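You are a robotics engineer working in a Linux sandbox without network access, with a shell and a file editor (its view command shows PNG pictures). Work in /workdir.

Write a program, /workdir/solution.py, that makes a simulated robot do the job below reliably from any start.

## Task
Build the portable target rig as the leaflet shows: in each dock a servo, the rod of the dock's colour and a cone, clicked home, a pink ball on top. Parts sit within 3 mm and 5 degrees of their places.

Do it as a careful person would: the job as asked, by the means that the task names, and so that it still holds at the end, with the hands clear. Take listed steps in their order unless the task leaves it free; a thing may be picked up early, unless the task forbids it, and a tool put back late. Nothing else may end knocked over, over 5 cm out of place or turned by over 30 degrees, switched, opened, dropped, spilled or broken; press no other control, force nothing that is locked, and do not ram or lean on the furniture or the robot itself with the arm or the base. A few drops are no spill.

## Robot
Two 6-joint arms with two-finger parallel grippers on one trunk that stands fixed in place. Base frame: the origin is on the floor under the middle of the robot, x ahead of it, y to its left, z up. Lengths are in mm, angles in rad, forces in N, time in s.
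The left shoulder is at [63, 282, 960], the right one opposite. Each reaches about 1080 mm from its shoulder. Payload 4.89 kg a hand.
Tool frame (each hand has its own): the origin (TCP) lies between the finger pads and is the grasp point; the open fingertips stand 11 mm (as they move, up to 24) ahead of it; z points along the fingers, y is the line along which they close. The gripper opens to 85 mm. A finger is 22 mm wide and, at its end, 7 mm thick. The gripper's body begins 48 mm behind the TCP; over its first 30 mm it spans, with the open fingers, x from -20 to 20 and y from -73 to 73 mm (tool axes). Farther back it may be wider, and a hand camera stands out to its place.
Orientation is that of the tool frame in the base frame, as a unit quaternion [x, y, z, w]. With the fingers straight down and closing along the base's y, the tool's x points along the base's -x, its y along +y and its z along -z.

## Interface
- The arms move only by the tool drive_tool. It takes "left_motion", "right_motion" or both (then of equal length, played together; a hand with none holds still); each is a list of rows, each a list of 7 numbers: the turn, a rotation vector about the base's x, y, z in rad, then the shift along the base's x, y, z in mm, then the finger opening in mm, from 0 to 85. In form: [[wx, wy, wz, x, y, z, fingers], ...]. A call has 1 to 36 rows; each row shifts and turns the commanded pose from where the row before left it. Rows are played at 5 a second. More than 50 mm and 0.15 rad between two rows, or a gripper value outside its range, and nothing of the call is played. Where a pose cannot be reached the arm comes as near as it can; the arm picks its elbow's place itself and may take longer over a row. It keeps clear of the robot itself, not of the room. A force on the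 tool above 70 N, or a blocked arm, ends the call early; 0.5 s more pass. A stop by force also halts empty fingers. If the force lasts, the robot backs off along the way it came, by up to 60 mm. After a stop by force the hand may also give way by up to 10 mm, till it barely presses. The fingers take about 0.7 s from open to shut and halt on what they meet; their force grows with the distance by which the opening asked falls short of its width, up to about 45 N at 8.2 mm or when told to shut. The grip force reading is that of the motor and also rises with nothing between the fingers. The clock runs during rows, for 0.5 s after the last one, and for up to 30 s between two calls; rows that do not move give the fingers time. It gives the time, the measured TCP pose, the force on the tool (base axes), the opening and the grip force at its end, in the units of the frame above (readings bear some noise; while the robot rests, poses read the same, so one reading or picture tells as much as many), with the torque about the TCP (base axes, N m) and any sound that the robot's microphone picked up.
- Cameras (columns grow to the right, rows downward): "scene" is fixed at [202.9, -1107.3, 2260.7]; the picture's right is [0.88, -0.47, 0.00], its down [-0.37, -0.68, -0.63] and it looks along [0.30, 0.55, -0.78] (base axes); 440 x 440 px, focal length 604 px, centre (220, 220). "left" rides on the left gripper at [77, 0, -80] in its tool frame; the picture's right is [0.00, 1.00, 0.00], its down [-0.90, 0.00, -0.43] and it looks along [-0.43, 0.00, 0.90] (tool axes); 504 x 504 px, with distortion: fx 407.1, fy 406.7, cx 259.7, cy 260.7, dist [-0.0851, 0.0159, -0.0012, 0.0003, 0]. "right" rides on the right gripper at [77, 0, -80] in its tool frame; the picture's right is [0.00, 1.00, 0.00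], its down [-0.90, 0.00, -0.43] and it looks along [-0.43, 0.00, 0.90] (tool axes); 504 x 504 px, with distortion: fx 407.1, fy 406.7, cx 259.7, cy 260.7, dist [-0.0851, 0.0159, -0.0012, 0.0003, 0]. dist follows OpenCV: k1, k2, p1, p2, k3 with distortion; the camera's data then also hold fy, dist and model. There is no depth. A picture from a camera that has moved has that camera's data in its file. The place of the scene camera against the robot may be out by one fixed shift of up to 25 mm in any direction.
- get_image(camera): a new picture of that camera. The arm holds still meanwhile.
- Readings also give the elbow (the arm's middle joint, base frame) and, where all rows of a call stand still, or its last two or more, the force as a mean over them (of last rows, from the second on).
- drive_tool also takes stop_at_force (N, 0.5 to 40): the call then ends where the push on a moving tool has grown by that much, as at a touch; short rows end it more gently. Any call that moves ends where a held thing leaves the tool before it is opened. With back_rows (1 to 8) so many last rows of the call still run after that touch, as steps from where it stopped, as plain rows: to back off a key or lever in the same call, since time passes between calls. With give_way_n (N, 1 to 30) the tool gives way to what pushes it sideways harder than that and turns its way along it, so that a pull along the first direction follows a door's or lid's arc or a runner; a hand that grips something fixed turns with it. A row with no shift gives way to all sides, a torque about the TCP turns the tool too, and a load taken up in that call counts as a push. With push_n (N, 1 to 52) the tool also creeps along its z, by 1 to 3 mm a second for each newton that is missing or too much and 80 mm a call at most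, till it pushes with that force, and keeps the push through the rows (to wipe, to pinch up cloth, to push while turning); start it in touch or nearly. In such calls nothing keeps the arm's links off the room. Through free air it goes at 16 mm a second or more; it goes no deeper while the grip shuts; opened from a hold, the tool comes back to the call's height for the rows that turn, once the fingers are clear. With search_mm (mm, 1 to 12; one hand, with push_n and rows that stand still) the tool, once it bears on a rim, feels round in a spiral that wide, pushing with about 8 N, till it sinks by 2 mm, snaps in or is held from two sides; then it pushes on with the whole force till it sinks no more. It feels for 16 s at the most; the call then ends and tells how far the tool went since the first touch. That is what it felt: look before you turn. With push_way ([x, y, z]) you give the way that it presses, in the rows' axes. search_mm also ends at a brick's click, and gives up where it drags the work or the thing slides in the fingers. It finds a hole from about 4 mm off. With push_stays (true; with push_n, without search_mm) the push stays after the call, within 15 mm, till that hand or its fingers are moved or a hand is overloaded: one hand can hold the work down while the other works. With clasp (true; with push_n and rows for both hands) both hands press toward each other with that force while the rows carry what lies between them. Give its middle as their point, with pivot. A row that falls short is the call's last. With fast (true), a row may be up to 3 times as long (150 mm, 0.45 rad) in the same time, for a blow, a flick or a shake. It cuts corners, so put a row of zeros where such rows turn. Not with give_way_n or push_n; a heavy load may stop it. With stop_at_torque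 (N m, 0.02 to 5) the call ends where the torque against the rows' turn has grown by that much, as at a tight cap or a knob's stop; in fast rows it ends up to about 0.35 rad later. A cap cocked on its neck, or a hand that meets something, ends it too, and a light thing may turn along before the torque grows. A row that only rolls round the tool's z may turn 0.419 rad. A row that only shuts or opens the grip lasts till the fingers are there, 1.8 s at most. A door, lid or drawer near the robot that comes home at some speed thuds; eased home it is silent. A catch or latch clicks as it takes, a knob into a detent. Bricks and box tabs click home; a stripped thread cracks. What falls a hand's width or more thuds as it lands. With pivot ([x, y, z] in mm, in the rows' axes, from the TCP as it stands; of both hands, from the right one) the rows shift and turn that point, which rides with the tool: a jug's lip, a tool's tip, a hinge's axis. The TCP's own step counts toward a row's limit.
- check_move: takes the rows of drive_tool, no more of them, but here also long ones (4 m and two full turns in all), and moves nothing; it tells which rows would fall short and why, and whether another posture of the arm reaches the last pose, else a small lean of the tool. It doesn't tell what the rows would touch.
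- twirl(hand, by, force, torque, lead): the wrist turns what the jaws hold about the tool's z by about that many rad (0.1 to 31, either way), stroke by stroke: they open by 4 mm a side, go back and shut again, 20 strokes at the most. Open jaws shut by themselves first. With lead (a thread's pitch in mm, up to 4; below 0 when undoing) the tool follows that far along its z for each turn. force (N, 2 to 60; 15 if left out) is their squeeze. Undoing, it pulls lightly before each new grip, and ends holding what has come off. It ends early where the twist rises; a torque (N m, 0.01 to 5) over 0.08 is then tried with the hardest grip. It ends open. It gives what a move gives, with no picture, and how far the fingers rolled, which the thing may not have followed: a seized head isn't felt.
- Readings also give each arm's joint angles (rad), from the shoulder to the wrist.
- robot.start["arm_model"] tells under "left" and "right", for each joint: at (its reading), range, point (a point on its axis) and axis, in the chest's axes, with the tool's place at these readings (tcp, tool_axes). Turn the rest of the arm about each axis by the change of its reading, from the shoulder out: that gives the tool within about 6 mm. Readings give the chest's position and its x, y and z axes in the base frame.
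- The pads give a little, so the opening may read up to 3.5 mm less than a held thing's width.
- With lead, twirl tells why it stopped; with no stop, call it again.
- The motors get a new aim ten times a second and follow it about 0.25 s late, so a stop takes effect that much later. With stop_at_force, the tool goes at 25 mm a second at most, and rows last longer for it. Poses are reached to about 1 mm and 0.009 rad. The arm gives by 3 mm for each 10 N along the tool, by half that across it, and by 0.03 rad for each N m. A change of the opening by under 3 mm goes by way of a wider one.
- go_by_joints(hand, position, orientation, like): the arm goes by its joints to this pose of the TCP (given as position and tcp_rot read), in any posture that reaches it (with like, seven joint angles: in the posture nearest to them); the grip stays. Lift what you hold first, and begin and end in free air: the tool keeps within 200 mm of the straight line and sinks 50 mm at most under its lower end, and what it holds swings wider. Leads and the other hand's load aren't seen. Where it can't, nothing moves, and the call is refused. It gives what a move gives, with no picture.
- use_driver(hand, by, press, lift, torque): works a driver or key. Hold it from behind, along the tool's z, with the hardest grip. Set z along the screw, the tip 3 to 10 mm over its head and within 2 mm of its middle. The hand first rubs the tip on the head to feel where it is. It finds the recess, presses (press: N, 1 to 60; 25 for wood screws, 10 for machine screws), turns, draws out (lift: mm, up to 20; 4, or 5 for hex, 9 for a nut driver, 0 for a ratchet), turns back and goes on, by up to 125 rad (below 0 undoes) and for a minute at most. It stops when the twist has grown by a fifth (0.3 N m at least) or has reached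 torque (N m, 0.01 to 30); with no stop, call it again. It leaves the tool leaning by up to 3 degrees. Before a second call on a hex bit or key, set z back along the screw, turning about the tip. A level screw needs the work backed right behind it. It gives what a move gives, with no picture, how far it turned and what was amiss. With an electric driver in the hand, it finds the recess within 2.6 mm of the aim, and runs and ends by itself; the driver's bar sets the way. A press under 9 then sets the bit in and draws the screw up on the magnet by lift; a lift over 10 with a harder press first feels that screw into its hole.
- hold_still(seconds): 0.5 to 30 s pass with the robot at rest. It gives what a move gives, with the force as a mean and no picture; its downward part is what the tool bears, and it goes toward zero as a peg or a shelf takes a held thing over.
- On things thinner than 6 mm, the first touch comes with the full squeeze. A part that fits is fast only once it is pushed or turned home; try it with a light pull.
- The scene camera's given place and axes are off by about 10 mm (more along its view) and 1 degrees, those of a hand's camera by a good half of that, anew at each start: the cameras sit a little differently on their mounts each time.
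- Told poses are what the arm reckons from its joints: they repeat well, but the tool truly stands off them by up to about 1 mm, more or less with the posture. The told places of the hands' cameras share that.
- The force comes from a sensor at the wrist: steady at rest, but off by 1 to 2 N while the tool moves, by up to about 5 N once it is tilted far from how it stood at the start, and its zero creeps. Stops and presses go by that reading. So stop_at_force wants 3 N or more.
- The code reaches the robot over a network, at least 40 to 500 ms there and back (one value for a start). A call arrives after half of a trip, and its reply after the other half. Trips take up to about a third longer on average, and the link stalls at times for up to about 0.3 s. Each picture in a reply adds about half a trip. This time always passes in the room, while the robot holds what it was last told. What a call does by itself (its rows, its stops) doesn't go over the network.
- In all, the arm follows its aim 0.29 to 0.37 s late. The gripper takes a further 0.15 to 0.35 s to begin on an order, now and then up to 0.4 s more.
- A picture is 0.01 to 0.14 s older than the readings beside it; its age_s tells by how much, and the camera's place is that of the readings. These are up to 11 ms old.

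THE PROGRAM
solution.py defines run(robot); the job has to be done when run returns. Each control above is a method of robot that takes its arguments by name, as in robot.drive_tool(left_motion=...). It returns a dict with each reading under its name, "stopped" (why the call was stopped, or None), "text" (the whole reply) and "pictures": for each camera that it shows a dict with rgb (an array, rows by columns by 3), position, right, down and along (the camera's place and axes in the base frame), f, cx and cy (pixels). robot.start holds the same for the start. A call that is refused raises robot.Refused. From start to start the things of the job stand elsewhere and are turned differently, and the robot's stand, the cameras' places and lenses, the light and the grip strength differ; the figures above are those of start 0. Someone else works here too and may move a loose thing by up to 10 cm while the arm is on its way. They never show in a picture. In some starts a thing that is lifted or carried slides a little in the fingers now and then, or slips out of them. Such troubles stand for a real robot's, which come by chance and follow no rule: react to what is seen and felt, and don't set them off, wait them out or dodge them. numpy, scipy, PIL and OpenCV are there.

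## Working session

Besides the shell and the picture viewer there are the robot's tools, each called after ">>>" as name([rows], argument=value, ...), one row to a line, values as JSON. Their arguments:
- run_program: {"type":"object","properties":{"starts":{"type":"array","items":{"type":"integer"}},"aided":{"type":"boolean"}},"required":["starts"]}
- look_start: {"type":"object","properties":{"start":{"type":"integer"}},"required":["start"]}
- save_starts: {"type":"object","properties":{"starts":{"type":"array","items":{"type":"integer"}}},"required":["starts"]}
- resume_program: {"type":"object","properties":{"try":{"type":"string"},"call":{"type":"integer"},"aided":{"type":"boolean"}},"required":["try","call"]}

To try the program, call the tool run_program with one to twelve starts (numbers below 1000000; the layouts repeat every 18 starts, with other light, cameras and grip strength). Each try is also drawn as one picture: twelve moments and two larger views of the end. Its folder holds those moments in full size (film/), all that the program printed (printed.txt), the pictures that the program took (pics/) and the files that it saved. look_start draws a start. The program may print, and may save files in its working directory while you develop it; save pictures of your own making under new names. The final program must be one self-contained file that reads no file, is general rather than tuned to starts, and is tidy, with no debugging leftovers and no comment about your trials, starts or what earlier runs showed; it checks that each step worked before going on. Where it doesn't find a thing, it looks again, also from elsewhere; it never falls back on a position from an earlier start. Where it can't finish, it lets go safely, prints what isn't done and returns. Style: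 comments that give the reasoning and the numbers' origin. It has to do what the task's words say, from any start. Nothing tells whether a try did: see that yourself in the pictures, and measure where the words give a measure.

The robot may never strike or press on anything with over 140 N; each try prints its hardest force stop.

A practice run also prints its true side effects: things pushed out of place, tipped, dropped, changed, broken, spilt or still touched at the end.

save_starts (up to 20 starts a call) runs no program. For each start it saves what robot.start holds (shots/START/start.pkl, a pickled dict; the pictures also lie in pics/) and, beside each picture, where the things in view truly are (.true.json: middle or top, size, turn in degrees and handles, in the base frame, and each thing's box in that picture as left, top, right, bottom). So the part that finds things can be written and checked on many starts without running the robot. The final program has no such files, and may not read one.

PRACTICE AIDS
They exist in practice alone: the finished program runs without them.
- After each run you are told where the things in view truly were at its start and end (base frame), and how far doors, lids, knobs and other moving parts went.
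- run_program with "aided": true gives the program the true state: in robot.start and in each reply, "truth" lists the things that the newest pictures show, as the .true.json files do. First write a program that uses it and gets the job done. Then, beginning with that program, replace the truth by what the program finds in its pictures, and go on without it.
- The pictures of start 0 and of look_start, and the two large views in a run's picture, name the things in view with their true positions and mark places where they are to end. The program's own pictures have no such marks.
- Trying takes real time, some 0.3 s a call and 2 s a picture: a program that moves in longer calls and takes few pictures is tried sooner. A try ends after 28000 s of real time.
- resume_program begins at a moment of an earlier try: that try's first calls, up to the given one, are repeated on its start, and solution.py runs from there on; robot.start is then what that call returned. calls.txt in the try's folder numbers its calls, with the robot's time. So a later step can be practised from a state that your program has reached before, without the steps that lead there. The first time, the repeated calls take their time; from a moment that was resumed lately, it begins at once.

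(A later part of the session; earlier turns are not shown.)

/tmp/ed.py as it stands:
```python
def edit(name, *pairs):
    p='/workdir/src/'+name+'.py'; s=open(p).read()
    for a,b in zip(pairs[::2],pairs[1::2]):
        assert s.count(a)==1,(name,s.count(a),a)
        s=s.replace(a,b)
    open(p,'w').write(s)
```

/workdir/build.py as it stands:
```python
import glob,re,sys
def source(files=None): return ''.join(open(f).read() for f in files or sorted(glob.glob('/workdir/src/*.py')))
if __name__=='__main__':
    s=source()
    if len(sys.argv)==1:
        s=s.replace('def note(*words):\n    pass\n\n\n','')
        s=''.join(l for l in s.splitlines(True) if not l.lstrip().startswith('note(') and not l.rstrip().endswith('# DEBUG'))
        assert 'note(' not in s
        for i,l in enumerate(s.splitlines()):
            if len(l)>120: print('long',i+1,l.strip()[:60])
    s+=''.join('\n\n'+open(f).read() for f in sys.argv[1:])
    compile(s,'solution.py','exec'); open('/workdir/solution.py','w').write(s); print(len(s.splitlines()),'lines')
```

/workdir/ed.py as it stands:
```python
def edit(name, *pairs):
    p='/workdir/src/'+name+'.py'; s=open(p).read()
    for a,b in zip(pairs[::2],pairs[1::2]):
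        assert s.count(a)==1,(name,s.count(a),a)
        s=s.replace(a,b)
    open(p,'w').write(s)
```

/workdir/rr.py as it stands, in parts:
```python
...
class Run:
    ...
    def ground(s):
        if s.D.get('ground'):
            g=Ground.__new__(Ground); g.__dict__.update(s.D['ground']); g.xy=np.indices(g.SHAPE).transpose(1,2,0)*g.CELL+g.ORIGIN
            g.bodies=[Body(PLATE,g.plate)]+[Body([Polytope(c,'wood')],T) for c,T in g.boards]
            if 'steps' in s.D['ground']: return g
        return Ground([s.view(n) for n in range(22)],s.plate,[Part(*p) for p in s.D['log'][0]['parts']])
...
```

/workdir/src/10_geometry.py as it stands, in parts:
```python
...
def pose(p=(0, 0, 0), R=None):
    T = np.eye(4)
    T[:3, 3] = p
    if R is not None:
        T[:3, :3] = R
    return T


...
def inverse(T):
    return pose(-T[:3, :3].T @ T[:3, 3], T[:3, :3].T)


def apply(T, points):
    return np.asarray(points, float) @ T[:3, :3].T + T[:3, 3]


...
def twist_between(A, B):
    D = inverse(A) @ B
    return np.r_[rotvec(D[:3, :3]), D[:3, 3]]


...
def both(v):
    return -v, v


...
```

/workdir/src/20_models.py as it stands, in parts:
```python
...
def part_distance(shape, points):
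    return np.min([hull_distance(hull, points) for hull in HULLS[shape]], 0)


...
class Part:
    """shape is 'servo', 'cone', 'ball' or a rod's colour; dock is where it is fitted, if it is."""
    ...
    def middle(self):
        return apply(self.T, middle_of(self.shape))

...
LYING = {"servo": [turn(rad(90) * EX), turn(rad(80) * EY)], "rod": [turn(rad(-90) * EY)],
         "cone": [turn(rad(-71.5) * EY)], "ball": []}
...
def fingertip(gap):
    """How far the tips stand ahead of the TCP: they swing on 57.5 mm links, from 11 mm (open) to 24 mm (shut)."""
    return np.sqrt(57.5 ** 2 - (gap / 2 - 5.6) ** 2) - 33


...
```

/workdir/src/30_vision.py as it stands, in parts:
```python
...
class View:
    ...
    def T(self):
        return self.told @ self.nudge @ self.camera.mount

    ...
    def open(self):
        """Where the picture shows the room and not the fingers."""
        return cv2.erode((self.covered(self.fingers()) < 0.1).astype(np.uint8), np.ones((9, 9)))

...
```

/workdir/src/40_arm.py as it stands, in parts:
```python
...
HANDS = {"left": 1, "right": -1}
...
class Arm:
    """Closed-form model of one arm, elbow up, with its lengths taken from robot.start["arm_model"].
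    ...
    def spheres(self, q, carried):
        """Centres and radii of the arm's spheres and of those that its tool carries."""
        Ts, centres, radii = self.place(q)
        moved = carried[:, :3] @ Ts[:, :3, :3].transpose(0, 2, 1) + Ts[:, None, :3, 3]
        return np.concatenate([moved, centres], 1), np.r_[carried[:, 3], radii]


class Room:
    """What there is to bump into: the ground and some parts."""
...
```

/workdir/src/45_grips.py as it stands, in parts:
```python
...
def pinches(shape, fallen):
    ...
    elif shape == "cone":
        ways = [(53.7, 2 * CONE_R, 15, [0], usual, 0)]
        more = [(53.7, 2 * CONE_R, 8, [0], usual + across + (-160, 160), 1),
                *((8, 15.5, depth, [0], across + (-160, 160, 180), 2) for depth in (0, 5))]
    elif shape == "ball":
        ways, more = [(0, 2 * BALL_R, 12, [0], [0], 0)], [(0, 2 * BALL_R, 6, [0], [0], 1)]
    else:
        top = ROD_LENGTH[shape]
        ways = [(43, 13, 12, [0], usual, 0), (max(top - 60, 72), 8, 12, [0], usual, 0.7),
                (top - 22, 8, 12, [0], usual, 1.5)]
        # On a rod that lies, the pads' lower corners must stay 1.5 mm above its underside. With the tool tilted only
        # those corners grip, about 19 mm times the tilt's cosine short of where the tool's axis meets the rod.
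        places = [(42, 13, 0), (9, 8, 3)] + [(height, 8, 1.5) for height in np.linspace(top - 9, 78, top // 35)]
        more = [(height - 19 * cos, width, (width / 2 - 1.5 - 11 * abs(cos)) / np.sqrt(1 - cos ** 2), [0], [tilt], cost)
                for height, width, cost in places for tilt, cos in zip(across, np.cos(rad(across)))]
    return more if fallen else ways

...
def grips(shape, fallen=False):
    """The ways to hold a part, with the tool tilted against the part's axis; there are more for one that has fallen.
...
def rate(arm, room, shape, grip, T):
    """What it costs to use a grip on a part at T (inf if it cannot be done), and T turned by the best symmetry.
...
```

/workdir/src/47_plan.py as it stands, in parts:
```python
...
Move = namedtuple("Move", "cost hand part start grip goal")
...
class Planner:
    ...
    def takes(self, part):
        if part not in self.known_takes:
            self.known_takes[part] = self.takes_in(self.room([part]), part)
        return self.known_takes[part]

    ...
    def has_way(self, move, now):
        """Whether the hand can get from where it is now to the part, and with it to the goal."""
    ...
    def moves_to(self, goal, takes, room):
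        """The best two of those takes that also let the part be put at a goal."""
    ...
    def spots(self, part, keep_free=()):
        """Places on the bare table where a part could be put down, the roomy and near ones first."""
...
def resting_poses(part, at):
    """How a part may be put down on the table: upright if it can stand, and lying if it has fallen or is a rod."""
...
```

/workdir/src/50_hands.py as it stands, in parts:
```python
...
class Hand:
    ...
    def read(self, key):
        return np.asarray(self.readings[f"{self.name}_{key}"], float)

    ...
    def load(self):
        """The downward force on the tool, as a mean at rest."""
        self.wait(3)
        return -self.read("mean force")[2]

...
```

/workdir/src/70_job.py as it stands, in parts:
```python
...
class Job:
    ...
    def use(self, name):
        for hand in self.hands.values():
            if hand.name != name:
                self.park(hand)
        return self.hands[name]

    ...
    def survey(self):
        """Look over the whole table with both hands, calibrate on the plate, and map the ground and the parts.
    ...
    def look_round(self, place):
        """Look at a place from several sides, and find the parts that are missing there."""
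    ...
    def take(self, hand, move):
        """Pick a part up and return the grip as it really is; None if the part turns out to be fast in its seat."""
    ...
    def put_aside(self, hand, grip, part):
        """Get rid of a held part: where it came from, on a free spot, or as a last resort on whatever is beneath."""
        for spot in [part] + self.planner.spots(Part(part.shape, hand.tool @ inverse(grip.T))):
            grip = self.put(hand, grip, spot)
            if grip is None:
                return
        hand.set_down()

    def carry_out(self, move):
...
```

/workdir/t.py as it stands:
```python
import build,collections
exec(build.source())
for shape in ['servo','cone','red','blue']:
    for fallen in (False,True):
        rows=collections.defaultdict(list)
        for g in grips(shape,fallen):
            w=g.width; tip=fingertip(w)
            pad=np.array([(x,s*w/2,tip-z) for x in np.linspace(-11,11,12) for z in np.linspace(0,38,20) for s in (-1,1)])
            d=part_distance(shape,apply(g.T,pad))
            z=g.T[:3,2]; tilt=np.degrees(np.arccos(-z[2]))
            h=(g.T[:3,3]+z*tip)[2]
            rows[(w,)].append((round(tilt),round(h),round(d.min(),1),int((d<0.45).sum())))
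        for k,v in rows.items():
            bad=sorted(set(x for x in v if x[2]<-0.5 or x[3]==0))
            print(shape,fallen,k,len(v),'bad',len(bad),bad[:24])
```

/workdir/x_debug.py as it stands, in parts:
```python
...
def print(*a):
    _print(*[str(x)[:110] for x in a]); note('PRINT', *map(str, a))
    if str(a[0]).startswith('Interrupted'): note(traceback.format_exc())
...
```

View /tmp/a.png

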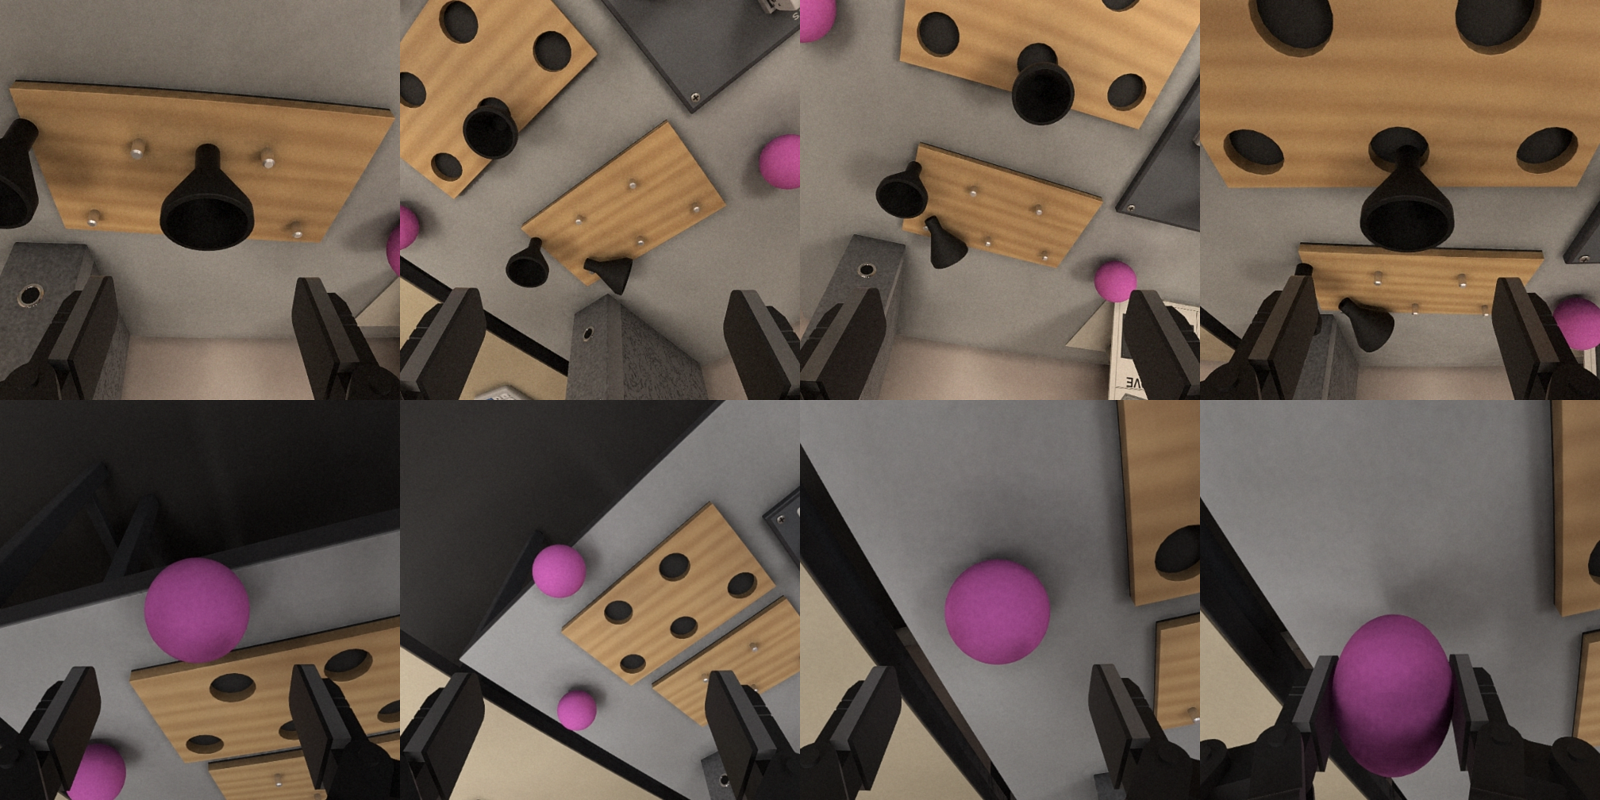

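```bash
cd /workdir && cat x_debug.py && python3 - <<'E'
from ed import edit
edit('45_grips',
"""                *((8, 15.5, depth, [0], across + (-160, 160, 180), 2) for depth in (0, 5))]""",
"""                *((4, 15.5, depth, [0], across + (-160, 160, 180), cost) for depth, cost in ((5, 2), (2.5, 3)))]""",
"""            if (part_distance(shape, on_the_way) - spheres[:, 3]).min() > 2:
                found.append(grip)
""",
"""            pads = apply(grip.T, list(itertools.product(np.linspace(-11, 11, 7), both(width / 2),
                                                        fingertip(width) - np.linspace(0, 38, 20))))
            # The open hand has to pass the part, and the shut pads must not land on a thicker piece beside the pinch.
            if (part_distance(shape, on_the_way) - spheres[:, 3]).min() > 2 and part_distance(shape, pads).min() > -0.5:
                found.append(grip)
""")
E
python3 t.py | cut -c1-100
cat > x_cone.py <<'E'
def _build(self):
    self.survey()
    tried = 0
    for k, grip in enumerate([g for g in grips("cone", True) if g.width < 20]):
        lying = [p for p in self.parts if p.kind == "cone" and p.lean > 0.8]
        if not lying:
            print("no lying cone"); break
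        part, planner = lying[0], self.planner
        room = planner.room([part])
        rated = sorted([(rate(h.arm, room, "cone", grip, part.T), n) for n, h in self.hands.items()], key=lambda r: r[0][0])
        (cost, start), name = rated[0]
        z = grip.T[:3, 2]
        label = (k, round(np.degrees(np.arctan2(-z[0], -z[2]))), grip.cost.__round__(1), round(cost, 1))
        if cost == np.inf: continue
        move = Move(cost, name, part, start, grip, part)
        if not planner.has_way(move, self.hands[name].tool): continue
        hand = self.use(name)
        try:
            held = self.take(hand, move)
            print(label, "cant", round((start @ grip.T)[2, 1], 2), "gap", hand.gap, "shift", twist_between(inverse(grip.T), inverse(held.T)).round(2))
            self.put_aside(hand, held, part)
        except Trouble as t:
            print(label, "cant", round((start @ grip.T)[2, 1], 2), "FAILED", t)
            self.look_round(part.middle)
        for h in self.hands.values(): h.arm.mishaps.clear()
Job.build = _build
Job.report = lambda self: None
E
python3 build.py x_debug.py x_cone.py
```

```text
import pickle, time, traceback
LOG = []
_last = {}
def fmt(x):
    if isinstance(x, np.ndarray):
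        if x.shape == (6,): x = x * [57.3, 57.3, 57.3, 1, 1, 1]
        return '[' + ' '.join('%.1f' % v for v in x.ravel()) + ']'
    if isinstance(x, (float, np.floating)): return '%.2f' % x
    if isinstance(x, Move):
        return '%s %s(%d,%d,%d l%d)->%s cost %.1f tilt %d w%d' % (x.hand, x.part.shape, *x.part.middle, np.degrees(x.part.lean), x.goal.dock or fmt(x.goal.middle), x.cost, np.degrees(np.arctan2(-x.grip.T[2, 0], -x.grip.T[2, 2])).round(), x.grip.width)
    if isinstance(x, Nudge): return 'NUDGE %s %s%s by %s cost %.1f' % (x.hand, x.part.shape, fmt(x.part.middle), fmt(x.end[:3, 3] - x.start[:3, 3]), x.cost)
    if isinstance(x, View): return '#%d' % x.number
    if isinstance(x, (Part, Body)): return ''
    return str(x)
_f = open('log.txt', 'w')
def note(*words):
    job = _last['job']
    _f.write('%6.1f ' % job.hands['left'].readings['t'] + ' '.join(map(fmt, words)) + '\n'); _f.flush()
    views = [w for w in words if isinstance(w, View)]
    if views:
        seen = [(w.shape, w.T) if isinstance(w, Part) else ('plate', w.T) for w in words if isinstance(w, (Part, Body))]
        LOG.append(dict(tag=words[0], view=views[0].number, seen=seen, text=' '.join(map(fmt, words)), parts=[(p.shape, p.T, p.dock) for p in job.parts], plate=job.ground.plate))
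VIEWS = []
_look = Hand.look
def look(self):
    v = _look(self); v.number = len(VIEWS); VIEWS.append(dict(gap=v.gap, hand=self.name)); return v
Hand.look = look
_play = Hand.play
def play(self, rows, **o):
    r = _play(self, rows, **o)
    extra = {k: v for k, v in self.readings.items() if 'out of reach' in k or 'leant' in k or 'hardest' in k}
    for k in extra: del self.readings[k]
    heard = self.readings.pop('heard', None)
    if extra or (r and 'as much as was asked' not in r) or heard not in (None, 'snap'): note('  !', self.name, self.tool[:3, 3], (r or '')[:110], extra, heard)
    return r
Hand.play = play
_init = Job.__init__
def init(self, robot): _init(self, robot); _last['job'] = self
Job.__init__ = init
_print = print
def print(*a):
    _print(*[str(x)[:110] for x in a]); note('PRINT', *map(str, a))
    if str(a[0]).startswith('Interrupted'): note(traceback.format_exc())
_run = run
def run(robot):
    t = time.process_time()
    try: _run(robot)
    except Exception: _print(traceback.format_exc()[-1500:])
    job = _last['job']
    import resource; _print('cpu %.0f views %d MB %d' % (time.process_time() - t, len(VIEWS), resource.getrusage(0).ru_maxrss / 1000))
    pickle.dump(dict(log=LOG, views=VIEWS, cams={n: (h.camera.mount, h.camera.zoom, h.camera.grey) for n, h in job.hands.items()}, parts=[(p.shape, p.T, p.dock) for p in job.parts], places={n: h.camera.places for n, h in job.hands.items()}, plate=job.ground and job.ground.plate, ground=job.ground and dict(plate=job.ground.plate, table=job.ground.table, bare=job.ground.bare, height=job.ground.height.astype(np.float32), steps=[(t, a.astype(np.float32)) for t, a in job.ground.steps], beside_leaflet=job.ground.beside_leaflet.astype(np.float32), behind_leaflet=job.ground.behind_leaflet.astype(np.float32),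 boards=[(b.solids[0].corners, b.T) for b in job.ground.bodies[1:]])), open('dump.pkl', 'wb'))
servo False (26.8,) 13 bad 0 []
servo False (47.8,) 13 bad 0 []
servo False (15.5,) 79 bad 0 []
servo True (26.8,) 45 bad 0 []
servo True (47.8,) 45 bad 0 []
servo True (34.7,) 8 bad 0 []
servo True (15.5,) 10 bad 0 []
cone False (48.8,) 13 bad 0 []
cone True (48.8,) 31 bad 0 []
cone True (15.5,) 30 bad 0 []
red False (13,) 13 bad 0 []
red False (8,) 8 bad 0 []
red True (13,) 16 bad 0 []
red True (8,) 48 bad 0 []
blue False (13,) 5 bad 0 []
blue False (8,) 24 bad 0 []
blue True (13,) 16 bad 0 []
blue True (8,) 80 bad 0 []
2384 lines
```

>>> run_program(starts=[63,59], aided=true)

```text
start 63: the program ran to its end; ended at 98 s after 47 calls; force stops 0; side effects: none; picture: runs/029_start63/film.png
truly, at the start (base frame, mm): target ball middle [652.0, -193.0, 769.0], turned -152.0 degrees; target ball middle [949.0, -125.0, 769.0], turned 66.0 degrees; target ball middle [790.0, -564.0, 769.0], turned 18.0 degrees; target ball middle [698.0, -324.0, 775.0], turned -84.0 degrees; target ball middle [669.0, -82.0, 769.0], turned 63.0 degrees; target servo middle [912.0, 264.0, 782.0], turned -50.0 degrees; red grip rod middle [757.0, 319.0, 787.0], turned -99.0 degrees; ball cone middle [756.0, -34.0, 779.0], turned -116.0 degrees; target servo middle [953.0, 444.0, 782.0], turned 69.0 degrees; blue grip rod middle [842.0, 412.0, 827.0], turned -99.0 degrees; ball cone middle [685.0, -410.0, 781.0], turned 44.0 degrees; target servo middle [649.0, 117.0, 782.0], turned 107.0 degrees; yellow grip rod middle [768.0, 388.0, 797.0], turned -99.0 degrees; ball cone middle [982.0, -479.0, 756.0], turned -168.0 degrees; target servo middle [668.0, 482.0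, 782.0], turned 144.0 degrees; green grip rod middle [821.0, 274.0, 817.0], turned -99.0 degrees
truly, at the end (base frame, mm): target ball middle [652.0, -193.0, 769.0], turned -152.0 degrees; target ball middle [949.0, -125.0, 769.0], turned 66.0 degrees; target ball middle [790.0, -564.0, 769.0], turned 18.0 degrees; target ball middle [698.0, -324.0, 775.0], turned -84.0 degrees; target ball middle [669.0, -82.0, 769.0], turned 63.0 degrees; target servo middle [912.0, 264.0, 782.0], turned -50.0 degrees; red grip rod middle [757.0, 319.0, 787.0], turned -99.0 degrees; ball cone middle [756.0, -34.0, 779.0], turned -116.0 degrees; target servo middle [953.0, 444.0, 782.0], turned 69.0 degrees; blue grip rod middle [842.0, 412.0, 827.0], turned -99.0 degrees; ball cone middle [685.0, -410.0, 781.0], turned 44.0 degrees; target servo middle [649.0, 117.0, 782.0], turned 107.0 degrees; yellow grip rod middle [768.0, 388.0, 797.0], turned -99.0 degrees; ball cone middle [982.0, -479.0, 756.0], turned -168.0 degrees; target servo middle [668.0, 482.0, 782.0], turned 144.0 degrees; green grip rod middle [821.0, 274.0, 817.0], turned -99.0 degrees
cpu 30 views 22 MB 257

start 59: the program ran to its end; ended at 106 s after 47 calls; force stops 0; side effects: none; picture: runs/029_start59/film.png
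truly, at the start (base frame, mm): target ball middle [920.0, -455.0, 769.0], turned 43.0 degrees; target ball middle [739.0, -264.0, 775.0], turned -89.0 degrees; target ball middle [730.0, -462.0, 769.0], turned 150.0 degrees; target ball middle [663.0, -221.0, 775.0], turned -89.0 degrees; target ball middle [689.0, -16.0, 769.0], turned 89.0 degrees; target servo middle [1030.0, 515.0, 782.0], turned -10.0 degrees; red grip rod middle [814.0, 381.0, 787.0], turned -59.0 degrees; ball cone middle [993.0, -115.0, 769.0], turned 161.0 degrees; target servo middle [706.0, 212.0, 782.0], turned -147.0 degrees; blue grip rod middle [820.0, 507.0, 827.0], turned -59.0 degrees; ball cone middle [917.0, -314.0, 779.0], turned 176.0 degrees; target servo middle [996.0, 234.0, 782.0], turned 153.0 degrees; yellow grip rod middle [778.0, 441.0, 797.0], turned -59.0 degrees; ball cone middle [953.0, 62.0, 757.0], turned 32.0 degrees; target servo middle [1034.0, 403.0, 782.0], turned -143.0 degrees; green grip rod middle [892.0, 387.0, 817.0], turned -59.0 degrees
truly, at the end (base frame, mm): target ball middle [920.0, -455.0, 769.0], turned 43.0 degrees; target ball middle [739.0, -264.0, 775.0], turned -89.0 degrees; target ball middle [730.0, -462.0, 769.0], turned 150.0 degrees; target ball middle [663.0, -221.0, 775.0], turned -89.0 degrees; target ball middle [689.0, -16.0, 769.0], turned 89.0 degrees; target servo middle [1030.0, 515.0, 782.0], turned -10.0 degrees; red grip rod middle [814.0, 381.0, 787.0], turned -59.0 degrees; ball cone middle [993.0, -115.0, 769.0], turned 161.0 degrees; target servo middle [706.0, 212.0, 782.0], turned -147.0 degrees; blue grip rod middle [820.0, 507.0, 827.0], turned -59.0 degrees; ball cone middle [917.0, -314.0, 779.0], turned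 176.0 degrees; target servo middle [996.0, 234.0, 782.0], turned 153.0 degrees; yellow grip rod middle [778.0, 441.0, 797.0], turned -59.0 degrees; ball cone middle [953.0, 62.0, 757.0], turned 32.0 degrees; target servo middle [1034.0, 403.0, 782.0], turned -143.0 degrees; green grip rod middle [892.0, 387.0, 817.0], turned -59.0 degrees
cpu 31 views 22 MB 257
```

```bash
cd /workdir && sed -n 1,40p rr.py | cut -c1-260; cat > t.py <<'E'
from rr import *
r=Run('029_start59'); g=r.ground()
import pickle
start=pickle.load(open(glob.glob('/workdir/shots/*/start.pkl')[0],'rb'))
arms={n:Arm(n,start) for n in HANDS}
def tilt(gr): z=gr.T[:3,2]; return round(np.degrees(np.arctan2(-z[0],-z[2])))
for sh in ('red','yellow','white'):
    print(sh,[(tilt(x),round(x.cost,1)) for x in grips(sh) if x.width==8])
room=Room(g,[])
for at in [(700,600),(1000,600)]:
  for T in resting_poses(Part('cone',pose(R=LYING['cone'][0])),np.array(at,float))[1:4]:
    print(at,[(tilt(x),round(x.cost,1),round(float(c),1)) for x in grips('cone',True) if x.width<20 for c in [rate(arms['left'],room,'cone',x,T)[0]] if c<np.inf])
E
python3 t.py
```

```text
from dev import *
start=pickle.load(open('shots/0/start.pkl','rb'))
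arms={h:Arm(h,start) for h in HANDS}
class Run:
    def __init__(s,name):
        s.dir=glob.glob(f'/workdir/runs/{name}')[0]; s.D=pickle.load(open(s.dir+'/dump.pkl','rb'))
        s.pics=sorted(glob.glob(s.dir+'/pics/*.png'),key=lambda f:int(os.path.basename(f).split('_')[0]))[3:]
        s.cams={h:Camera() for h in HANDS}
        for h,(m,z,g) in s.D['cams'].items(): s.cams[h].mount,s.cams[h].zoom,s.cams[h].grey=m,z,g
        for h,pl in s.D.get('places',{}).items(): s.cams[h].in_tool=twisted(CAMERA_IN_TOOL,np.median(pl,axis=0))
        s.plate=s.D['plate']
    def view(s,n):
        p=json.load(open(s.pics[n][:-4]+'.json')); p['rgb']=cv2.imread(s.pics[n])[...,::-1].copy()
        e=s.D['views'][n]; return View(p,s.cams[e['hand']],e['gap'])
    def entries(s,n): return [e for e in s.D['log'] if e['view']==n]
    def parts(s,n): return [Part(*p) for p in s.entries(n)[0]['parts']]
    def ground(s):
        if s.D.get('ground'):
            g=Ground.__new__(Ground); g.__dict__.update(s.D['ground']); g.xy=np.indices(g.SHAPE).transpose(1,2,0)*g.CELL+g.ORIGIN
            g.bodies=[Body(PLATE,g.plate)]+[Body([Polytope(c,'wood')],T) for c,T in g.boards]
            if 'steps' in s.D['ground']: return g
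        return Ground([s.view(n) for n in range(22)],s.plate,[Part(*p) for p in s.D['log'][0]['parts']])
    def show(s,ns,out,cols=4,k=1,crop=None):
        ims=[];lab=[]
        for n in ns:
            v=s.view(n); B=[Body(PLATE if sh=='plate' else SOLIDS[sh],T) for e in s.entries(n) for sh,T in e['seen']]
            ims.append(draw(v,B,k=k) if crop is None else draw(v,B,k=k,crop=(B[0].T[:3,3] if B else v.tool[:3,3],crop))); lab.append('#%d '%n+' '.join(e['tag'] for e in s.entries(n)))
        mont(ims,out,cols,1,lab)
red [(56, 2.8), (30, 1.7), (15, 1.8), (0, 1.4), (-12, 0.9), (-24, 0.7), (-56, 1.8), (-64, 2.4)]
yellow [(56, 2.8), (30, 1.7), (15, 1.8), (0, 1.4), (-12, 0.9), (-24, 0.7), (-56, 1.8), (-64, 2.4), (56, 3.6), (48, 3.1), (40, 2.8), (30, 2.5), (15, 2.6), (0, 2.2), (-12, 1.7), (-24, 1.5), (-32, 1.6), (-40, 1.8), (-48, 2.1), (-56, 2.6), (-64, 3.2)]
white [(56, 2.8), (30, 1.7), (15, 1.8), (0, 1.4), (-12, 0.9), (-24, 0.7), (-56, 1.8), (-64, 2.4), (56, 3.6), (48, 3.1), (40, 2.8), (30, 2.5), (15, 2.6), (0, 2.2), (-12, 1.7), (-24, 1.5), (-32, 1.6), (-40, 1.8), (-48, 2.1), (-56, 2.6), (-64, 3.2)]
(700, 600) [(75, 5.5, 10.1), (60, 4.4, 17.1), (-60, 3.4, 18.4), (-75, 4.5, 11.6), (105, 6.5, 27.7), (90, 6.5, 8.4), (75, 6.5, 5.2), (60, 5.4, 6.5), (-60, 4.4, 7.8), (-75, 5.5, 6.6), (-90, 5.5, 10.3), (-105, 5.5, 30.4)]
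(700, 600) [(75, 5.5, 10.1), (60, 4.4, 17.1), (-60, 3.4, 18.3), (-75, 4.5, 11.4), (105, 6.5, 27.7), (90, 6.5, 8.4), (75, 6.5, 5.2), (60, 5.4, 6.5), (-60, 4.4, 7.7), (-75, 5.5, 6.5), (-90, 5.5, 9.8), (-105, 5.5, 29.7)]
(700, 600) [(75, 5.5, 10.6), (60, 4.4, 17.6), (-60, 3.4, 17.5), (-75, 4.5, 10.6), (105, 6.5, 28.2), (90, 6.5, 8.8), (75, 6.5, 5.6), (60, 5.4, 7.0), (-60, 4.4, 6.9), (-75, 5.5, 5.6), (-90, 5.5, 9.0), (-105, 5.5, 28.5)]
(1000, 600) []
(1000, 600) []
(1000, 600) [(105, 6.5, 31.2), (75, 6.5, 20.3), (-75, 5.5, 19.9), (-105, 5.5, 31.1)]
```

```bash
cd /workdir && python3 - <<'E'
from ed import edit
edit('45_grips',"(max(top - 60, 72), 8, 12,","(max(top - 60, 74), 8, 12,")
s=open('x_cone.py').read()
s=s.replace("    tried = 0\n","""    part = [p for p in self.parts if p.kind == "cone" and p.lean > 0.8][0]
    planner = self.planner
    for spot in planner.spots(part):
        moves = spot.lean > 0.8 and spot.middle[0] < 800 and planner.moves_to(spot, planner.takes(part), planner.room([part]))
        if moves and planner.has_way(moves[0], self.hands[moves[0].hand].tool):
            self.carry_out(moves[0]); print("moved to", spot.middle.round()); break
""")
open('x_cone.py','w').write(s)
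E
python3 t.py | head -1; python3 build.py x_debug.py x_cone.py
```

```text
red [(56, 2.8), (48, 2.3), (40, 1.9), (30, 1.7), (15, 1.8), (0, 1.4), (-12, 0.9), (-24, 0.7), (-32, 0.8), (-40, 0.9), (-48, 1.3), (-56, 1.8), (-64, 2.4)]
2389 lines
```

>>> run_program(starts=[63,59], aided=true)

```text
start 63: the program ran to its end; ended at 320 s after 167 calls; force stops 0; side effects: none; picture: runs/030_start63/film.png
truly, at the start (base frame, mm): target ball middle [652.0, -193.0, 769.0], turned -152.0 degrees; target ball middle [949.0, -125.0, 769.0], turned 66.0 degrees; target ball middle [790.0, -564.0, 769.0], turned 18.0 degrees; target ball middle [698.0, -324.0, 775.0], turned -84.0 degrees; target ball middle [669.0, -82.0, 769.0], turned 63.0 degrees; target servo middle [912.0, 264.0, 782.0], turned -50.0 degrees; red grip rod middle [757.0, 319.0, 787.0], turned -99.0 degrees; ball cone middle [756.0, -34.0, 779.0], turned -116.0 degrees; target servo middle [953.0, 444.0, 782.0], turned 69.0 degrees; blue grip rod middle [842.0, 412.0, 827.0], turned -99.0 degrees; ball cone middle [685.0, -410.0, 781.0], turned 44.0 degrees; target servo middle [649.0, 117.0, 782.0], turned 107.0 degrees; yellow grip rod middle [768.0, 388.0, 797.0], turned -99.0 degrees; ball cone middle [982.0, -479.0, 756.0], turned -168.0 degrees; target servo middle [668.0, 482.0, 782.0], turned 144.0 degrees; green grip rod middle [821.0, 274.0, 817.0], turned -99.0 degrees
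truly, at the end (base frame, mm): target ball middle [652.0, -193.0, 769.0], turned -152.0 degrees; target ball middle [949.0, -125.0, 769.0], turned 66.0 degrees; target ball middle [790.0, -564.0, 769.0], turned 18.0 degrees; target ball middle [698.0, -324.0, 775.0], turned -84.0 degrees; target ball middle [669.0, -82.0, 769.0], turned 63.0 degrees; target servo middle [912.0, 264.0, 782.0], turned -50.0 degrees; red grip rod middle [757.0, 319.0, 787.0], turned -99.0 degrees; ball cone middle [756.0, -34.0, 779.0], turned -116.0 degrees; target servo middle [953.0, 444.0, 782.0], turned 69.0 degrees; blue grip rod middle [842.0, 412.0, 827.0], turned -99.0 degrees; ball cone middle [685.0, -410.0, 781.0], turned 44.0 degrees; target servo middle [649.0, 117.0, 782.0], turned 107.0 degrees; yellow grip rod middle [768.0, 388.0, 797.0], turned -99.0 degrees; ball cone middle [683.0, -559.0, 756.0], turned 107.0 degrees; target servo middle [668.0, 482.0, 782.0], turned 144.0 degrees; green grip rod middle [821.0, 274.0, 817.0], turned -99.0 degrees
moved to [ 684. -560.  756.]
(4, 75, 5.5, np.float64(16.1)) cant -0.01 gap 14.4 shift [0. 0. 0. 0. 0. 0.]
(7, -75, 4.5, np.float64(22.5)) cant 0.01 gap 14.4 shift [0. 0. 0. 0. 0. 0.]
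(18, 90, 6.5, np.float64(13.2)) cant -0.01 gap 14.4 shift [0. 0. 0. 0. 0. 0.]
(19, 75, 6.5, np.float64(7.1)) cant -0.01 gap 14.4 shift [0. 0. 0. 0. 0. 0.]
(20, 60, 5.4, np.float64(9.8)) cant -0.01 gap 15.2 shift [0. 0. 0. 0. 0. 0.]
(21, -60, 4.4, np.float64(11.6)) cant 0.01 gap 14.8 shift [0. 0. 0. 0. 0. 0.]
(22, -75, 5.5, np.float64(9.5)) cant 0.01 gap 14.4 shift [0. 0. 0. 0. 0. 0.]
(23, -90, 5.5, np.float64(17.0)) cant 0.0 gap 14.4 shift [0. 0. 0. 0. 0. 0.]
cpu 38 views 58 MB 257

start 59: the program ran to its end; ended at 523 s after 239 calls; force stops 0; side effects: none; picture: runs/030_start59/film.png
truly, at the start (base frame, mm): target ball middle [920.0, -455.0, 769.0], turned 43.0 degrees; target ball middle [739.0, -264.0, 775.0], turned -89.0 degrees; target ball middle [730.0, -462.0, 769.0], turned 150.0 degrees; target ball middle [663.0, -221.0, 775.0], turned -89.0 degrees; target ball middle [689.0, -16.0, 769.0], turned 89.0 degrees; target servo middle [1030.0, 515.0, 782.0], turned -10.0 degrees; red grip rod middle [814.0, 381.0, 787.0], turned -59.0 degrees; ball cone middle [993.0, -115.0, 769.0], turned 161.0 degrees; target servo middle [706.0, 212.0, 782.0], turned -147.0 degrees; blue grip rod middle [820.0, 507.0, 827.0], turned -59.0 degrees; ball cone middle [917.0, -314.0, 779.0], turned 176.0 degrees; target servo middle [996.0, 234.0, 782.0], turned 153.0 degrees; yellow grip rod middle [778.0, 441.0, 797.0], turned -59.0 degrees; ball cone middle [953.0, 62.0, 757.0], turned 32.0 degrees; target servo middle [1034.0, 403.0, 782.0], turned -143.0 degrees; green grip rod middle [892.0, 387.0, 817.0], turned -59.0 degrees
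truly, at the end (base frame, mm): target ball middle [920.0, -455.0, 769.0], turned 43.0 degrees; target ball middle [739.0, -264.0, 775.0], turned -89.0 degrees; target ball middle [730.0, -462.0, 769.0], turned 150.0 degrees; target ball middle [663.0, -221.0, 775.0], turned -89.0 degrees; target ball middle [689.0, -16.0, 769.0], turned 89.0 degrees; target servo middle [1030.0, 515.0, 782.0], turned -10.0 degrees; ball cone middle [993.0, -115.0, 769.0], turned 161.0 degrees; blue grip rod middle [820.0, 507.0, 827.0], turned -59.0 degrees; ball cone middle [917.0, -314.0, 779.0], turned 176.0 degrees; target servo middle [996.0, 234.0, 782.0], turned 153.0 degrees; ball cone middle [720.0, 567.0, 756.0], turned -120.0 degrees; target servo middle [1034.0, 403.0, 782.0], turned -143.0 degrees; green grip rod middle [892.0, 387.0, 817.0], turned -59.0 degrees; ball cone middle [831.0, 98.0, 779.0], turned -178.0 degrees; target servo middle [687.0, 417.0, 782.0], turned -83.0 degrees; ball cone middle [676.0, -322.0, 763.0], turned -71.0 degrees
moved to [708. 568. 756.]
(4, 75, 5.5, np.float64(24.2)) cant 0.0 FAILED the cone is not where it was
(5, 60, 4.4, np.float64(24.4)) cant -0.0 gap 15.2 shift [0. 0. 0. 0. 0. 0.]
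(6, -60, 3.4, np.float64(8.5)) cant -0.0 FAILED the cone has slid in the fingers
(7, -75, 4.5, np.float64(15.3)) cant -0.0 gap 15.2 shift [0. 0. 0. 0. 0. 0.]
(18, 90, 6.5, np.float64(19.5)) cant 0.0 FAILED the fingers did not get the cone
(19, 75, 6.5, np.float64(6.1)) cant -0.04 gap 15.2 shift [0. 0. 0. 0. 0. 0.]
(20, 60, 5.4, np.float64(14.1)) cant 0.22 FAILED the cone is not where it was
(21, -60, 4.4, np.float64(12.9)) cant 0.05 FAILED the cone has slid in the fingers
(22, -75, 5.5, np.float64(7.3)) cant -0.0 FAILED the cone is not where it was
(23, -90, 5.5, np.float64(8.1)) cant -0.0 gap 15.2 shift [-0.    0.05  0.   -1.69  0.31  0.33]
cpu 52 views 81 MB 264
```

```bash
cd /workdir && sed -n '22,200p' runs/030_start59/log.txt | grep -v "stock" | cut -c1-150 | head -80
```

```text
 106.5 move left cone(952,62,756 l71)->[708.0 568.0 756.5] cost 10.9 tilt 90 w48
 112.9 take #22  0.84 [-0.1 0.3 -0.0 0.2 -0.2 -0.3]
 120.8 shut 47.20 48.80
 123.4 held #23  0.56 [-0.4 0.7 0.0 1.7 0.1 0.3] 47.20
 135.7 held #24  0.57 [-0.4 1.7 0.0 2.0 0.1 0.6] 47.20
 140.4 set [0.3 -0.8 -0.5] [0.8 0.1 -0.1]
 144.1 after #25  0.88 [0.0 0.7 -0.0 0.0 0.0 -0.9]
 144.1 PRINT moved to [708. 568. 756.]
 161.2 take #26  0.29 [-0.6 0.8 0.0 -0.5 -0.2 -0.2]
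 161.2 PRINT (4, 75, 5.5, np.float64(24.2)) cant 0.0 FAILED the cone is not where it was
 184.7 found cone [676.2 -322.0 773.5] 59.07
 193.7 take #32  0.87 [-0.1 0.0 -0.0 -0.0 0.9 -0.5]
 200.8 shut 15.20 15.50
 203.4 held #33  0.48 [0.1 -0.4 0.0 -0.4 0.3 0.2] 15.20
 203.4 PRINT (5, 60, 4.4, np.float64(24.4)) cant -0.0 gap 15.2 shift [0. 0. 0. 0. 0. 0.]
 205.4 held #34  0.52 [0.1 -0.4 -0.0 -0.4 0.3 0.2] 15.20
 210.1 set [-0.5 -0.0 -0.1] [0.1 0.6 -0.1]
 213.8 after #35  0.89 [0.4 0.1 0.0 -0.6 0.4 0.6]
 223.9 take #36  0.41 [0.6 -0.5 0.0 -1.7 0.3 -4.4]
 231.0 shut 14.40 15.50
 233.7 held #37  0.52 [-0.1 -14.8 -0.0 16.7 0.1 -0.6] 14.40
 242.1 PRINT (6, -60, 3.4, np.float64(8.5)) cant -0.0 FAILED the cone has slid in the fingers
 257.1 found cone [676.8 -321.1 773.5] 59.10
 270.2 take #43  0.85 [-0.0 0.3 0.0 0.2 1.0 0.7]
 277.2 shut 15.20 15.50
 279.9 held #44  0.50 [-0.0 0.0 0.0 0.1 0.1 -0.3] 15.20
 279.9 PRINT (7, -75, 4.5, np.float64(15.3)) cant -0.0 gap 15.2 shift [0. 0. 0. 0. 0. 0.]
 281.8 held #45  0.48 [-0.0 0.1 -0.0 0.1 0.1 -0.3] 15.20
 286.7 set [0.6 -0.4 0.4] [0.8 0.4 0.4]
 290.4 after #46  0.63 [8.1 1.1 0.0 -0.3 -1.0 -0.2]
 306.8 take #47  0.33 [-0.9 -0.2 -0.0 1.3 -0.5 -2.5]
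 313.1 shut 0.00 15.50
 317.0 PRINT (18, 90, 6.5, np.float64(19.5)) cant 0.0 FAILED the fingers did not get the cone
 340.2 found cone [677.0 -321.2 773.5] 58.98
 349.8 take #53  0.88 [-0.9 1.3 0.0 -0.4 1.3 -0.6]
 356.8 shut 15.20 15.50
 359.5 held #54  0.72 [-0.1 0.5 0.0 0.3 0.4 0.5] 15.20
 359.5 PRINT (19, 75, 6.5, np.float64(6.1)) cant -0.04 gap 15.2 shift [0. 0. 0. 0. 0. 0.]
 361.1 held #55  0.71 [-0.1 0.5 0.0 0.3 0.4 0.5] 15.20
 365.8 set [0.2 0.2 0.4] [0.9 0.0 2.7]
 369.4 after #56  0.89 [-1.5 1.4 -0.0 -0.6 0.6 -0.2]
 383.4 take #57  0.18 [-1.1 -0.3 -0.0 -2.3 -2.6 3.5]
 383.4 PRINT (20, 60, 5.4, np.float64(14.1)) cant 0.22 FAILED the cone is not where it was
 404.0 found cone [677.1 -321.2 773.5] 58.89
 416.7 take #63  0.85 [0.0 -0.0 0.0 -0.1 0.7 0.6]
 423.7 shut 15.20 15.50
 426.4 held #64  0.63 [0.3 -10.6 0.0 25.9 0.9 2.4] 15.20
 434.6 PRINT (21, -60, 4.4, np.float64(12.9)) cant 0.05 FAILED the cone has slid in the fingers
 453.8 found cone [707.9 575.3 756.9] 72.18
 462.0 take #70  0.40 [0.6 0.1 0.0 -3.8 -0.1 -7.1]
 462.0 PRINT (22, -75, 5.5, np.float64(7.3)) cant -0.0 FAILED the cone is not where it was
 477.1 found cone [676.9 -321.3 773.6] 58.80
 490.4 take #76  0.69 [-0.2 0.7 0.0 0.3 0.9 -0.1]
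 497.4 shut 15.20 15.50
 500.1 held #77  0.54 [-0.1 2.6 0.0 -1.7 0.3 0.3] 15.20
 500.1 PRINT (23, -90, 5.5, np.float64(8.1)) cant -0.0 gap 15.2 shift [-0.    0.05  0.   -1.69  0.31  0.33]
 502.0 held #78  0.65 [0.0 -11.3 -0.0 14.0 0.6 8.4] 15.20
 505.0 held #79  0.68 [-0.0 0.1 0.0 0.0 0.2 0.1] 15.20
 509.6 set [0.8 -0.3 -0.4] [0.2 -0.6 0.2]
 513.3 after #80  0.85 [-8.3 -0.3 0.0 -3.2 1.9 -12.7]
```

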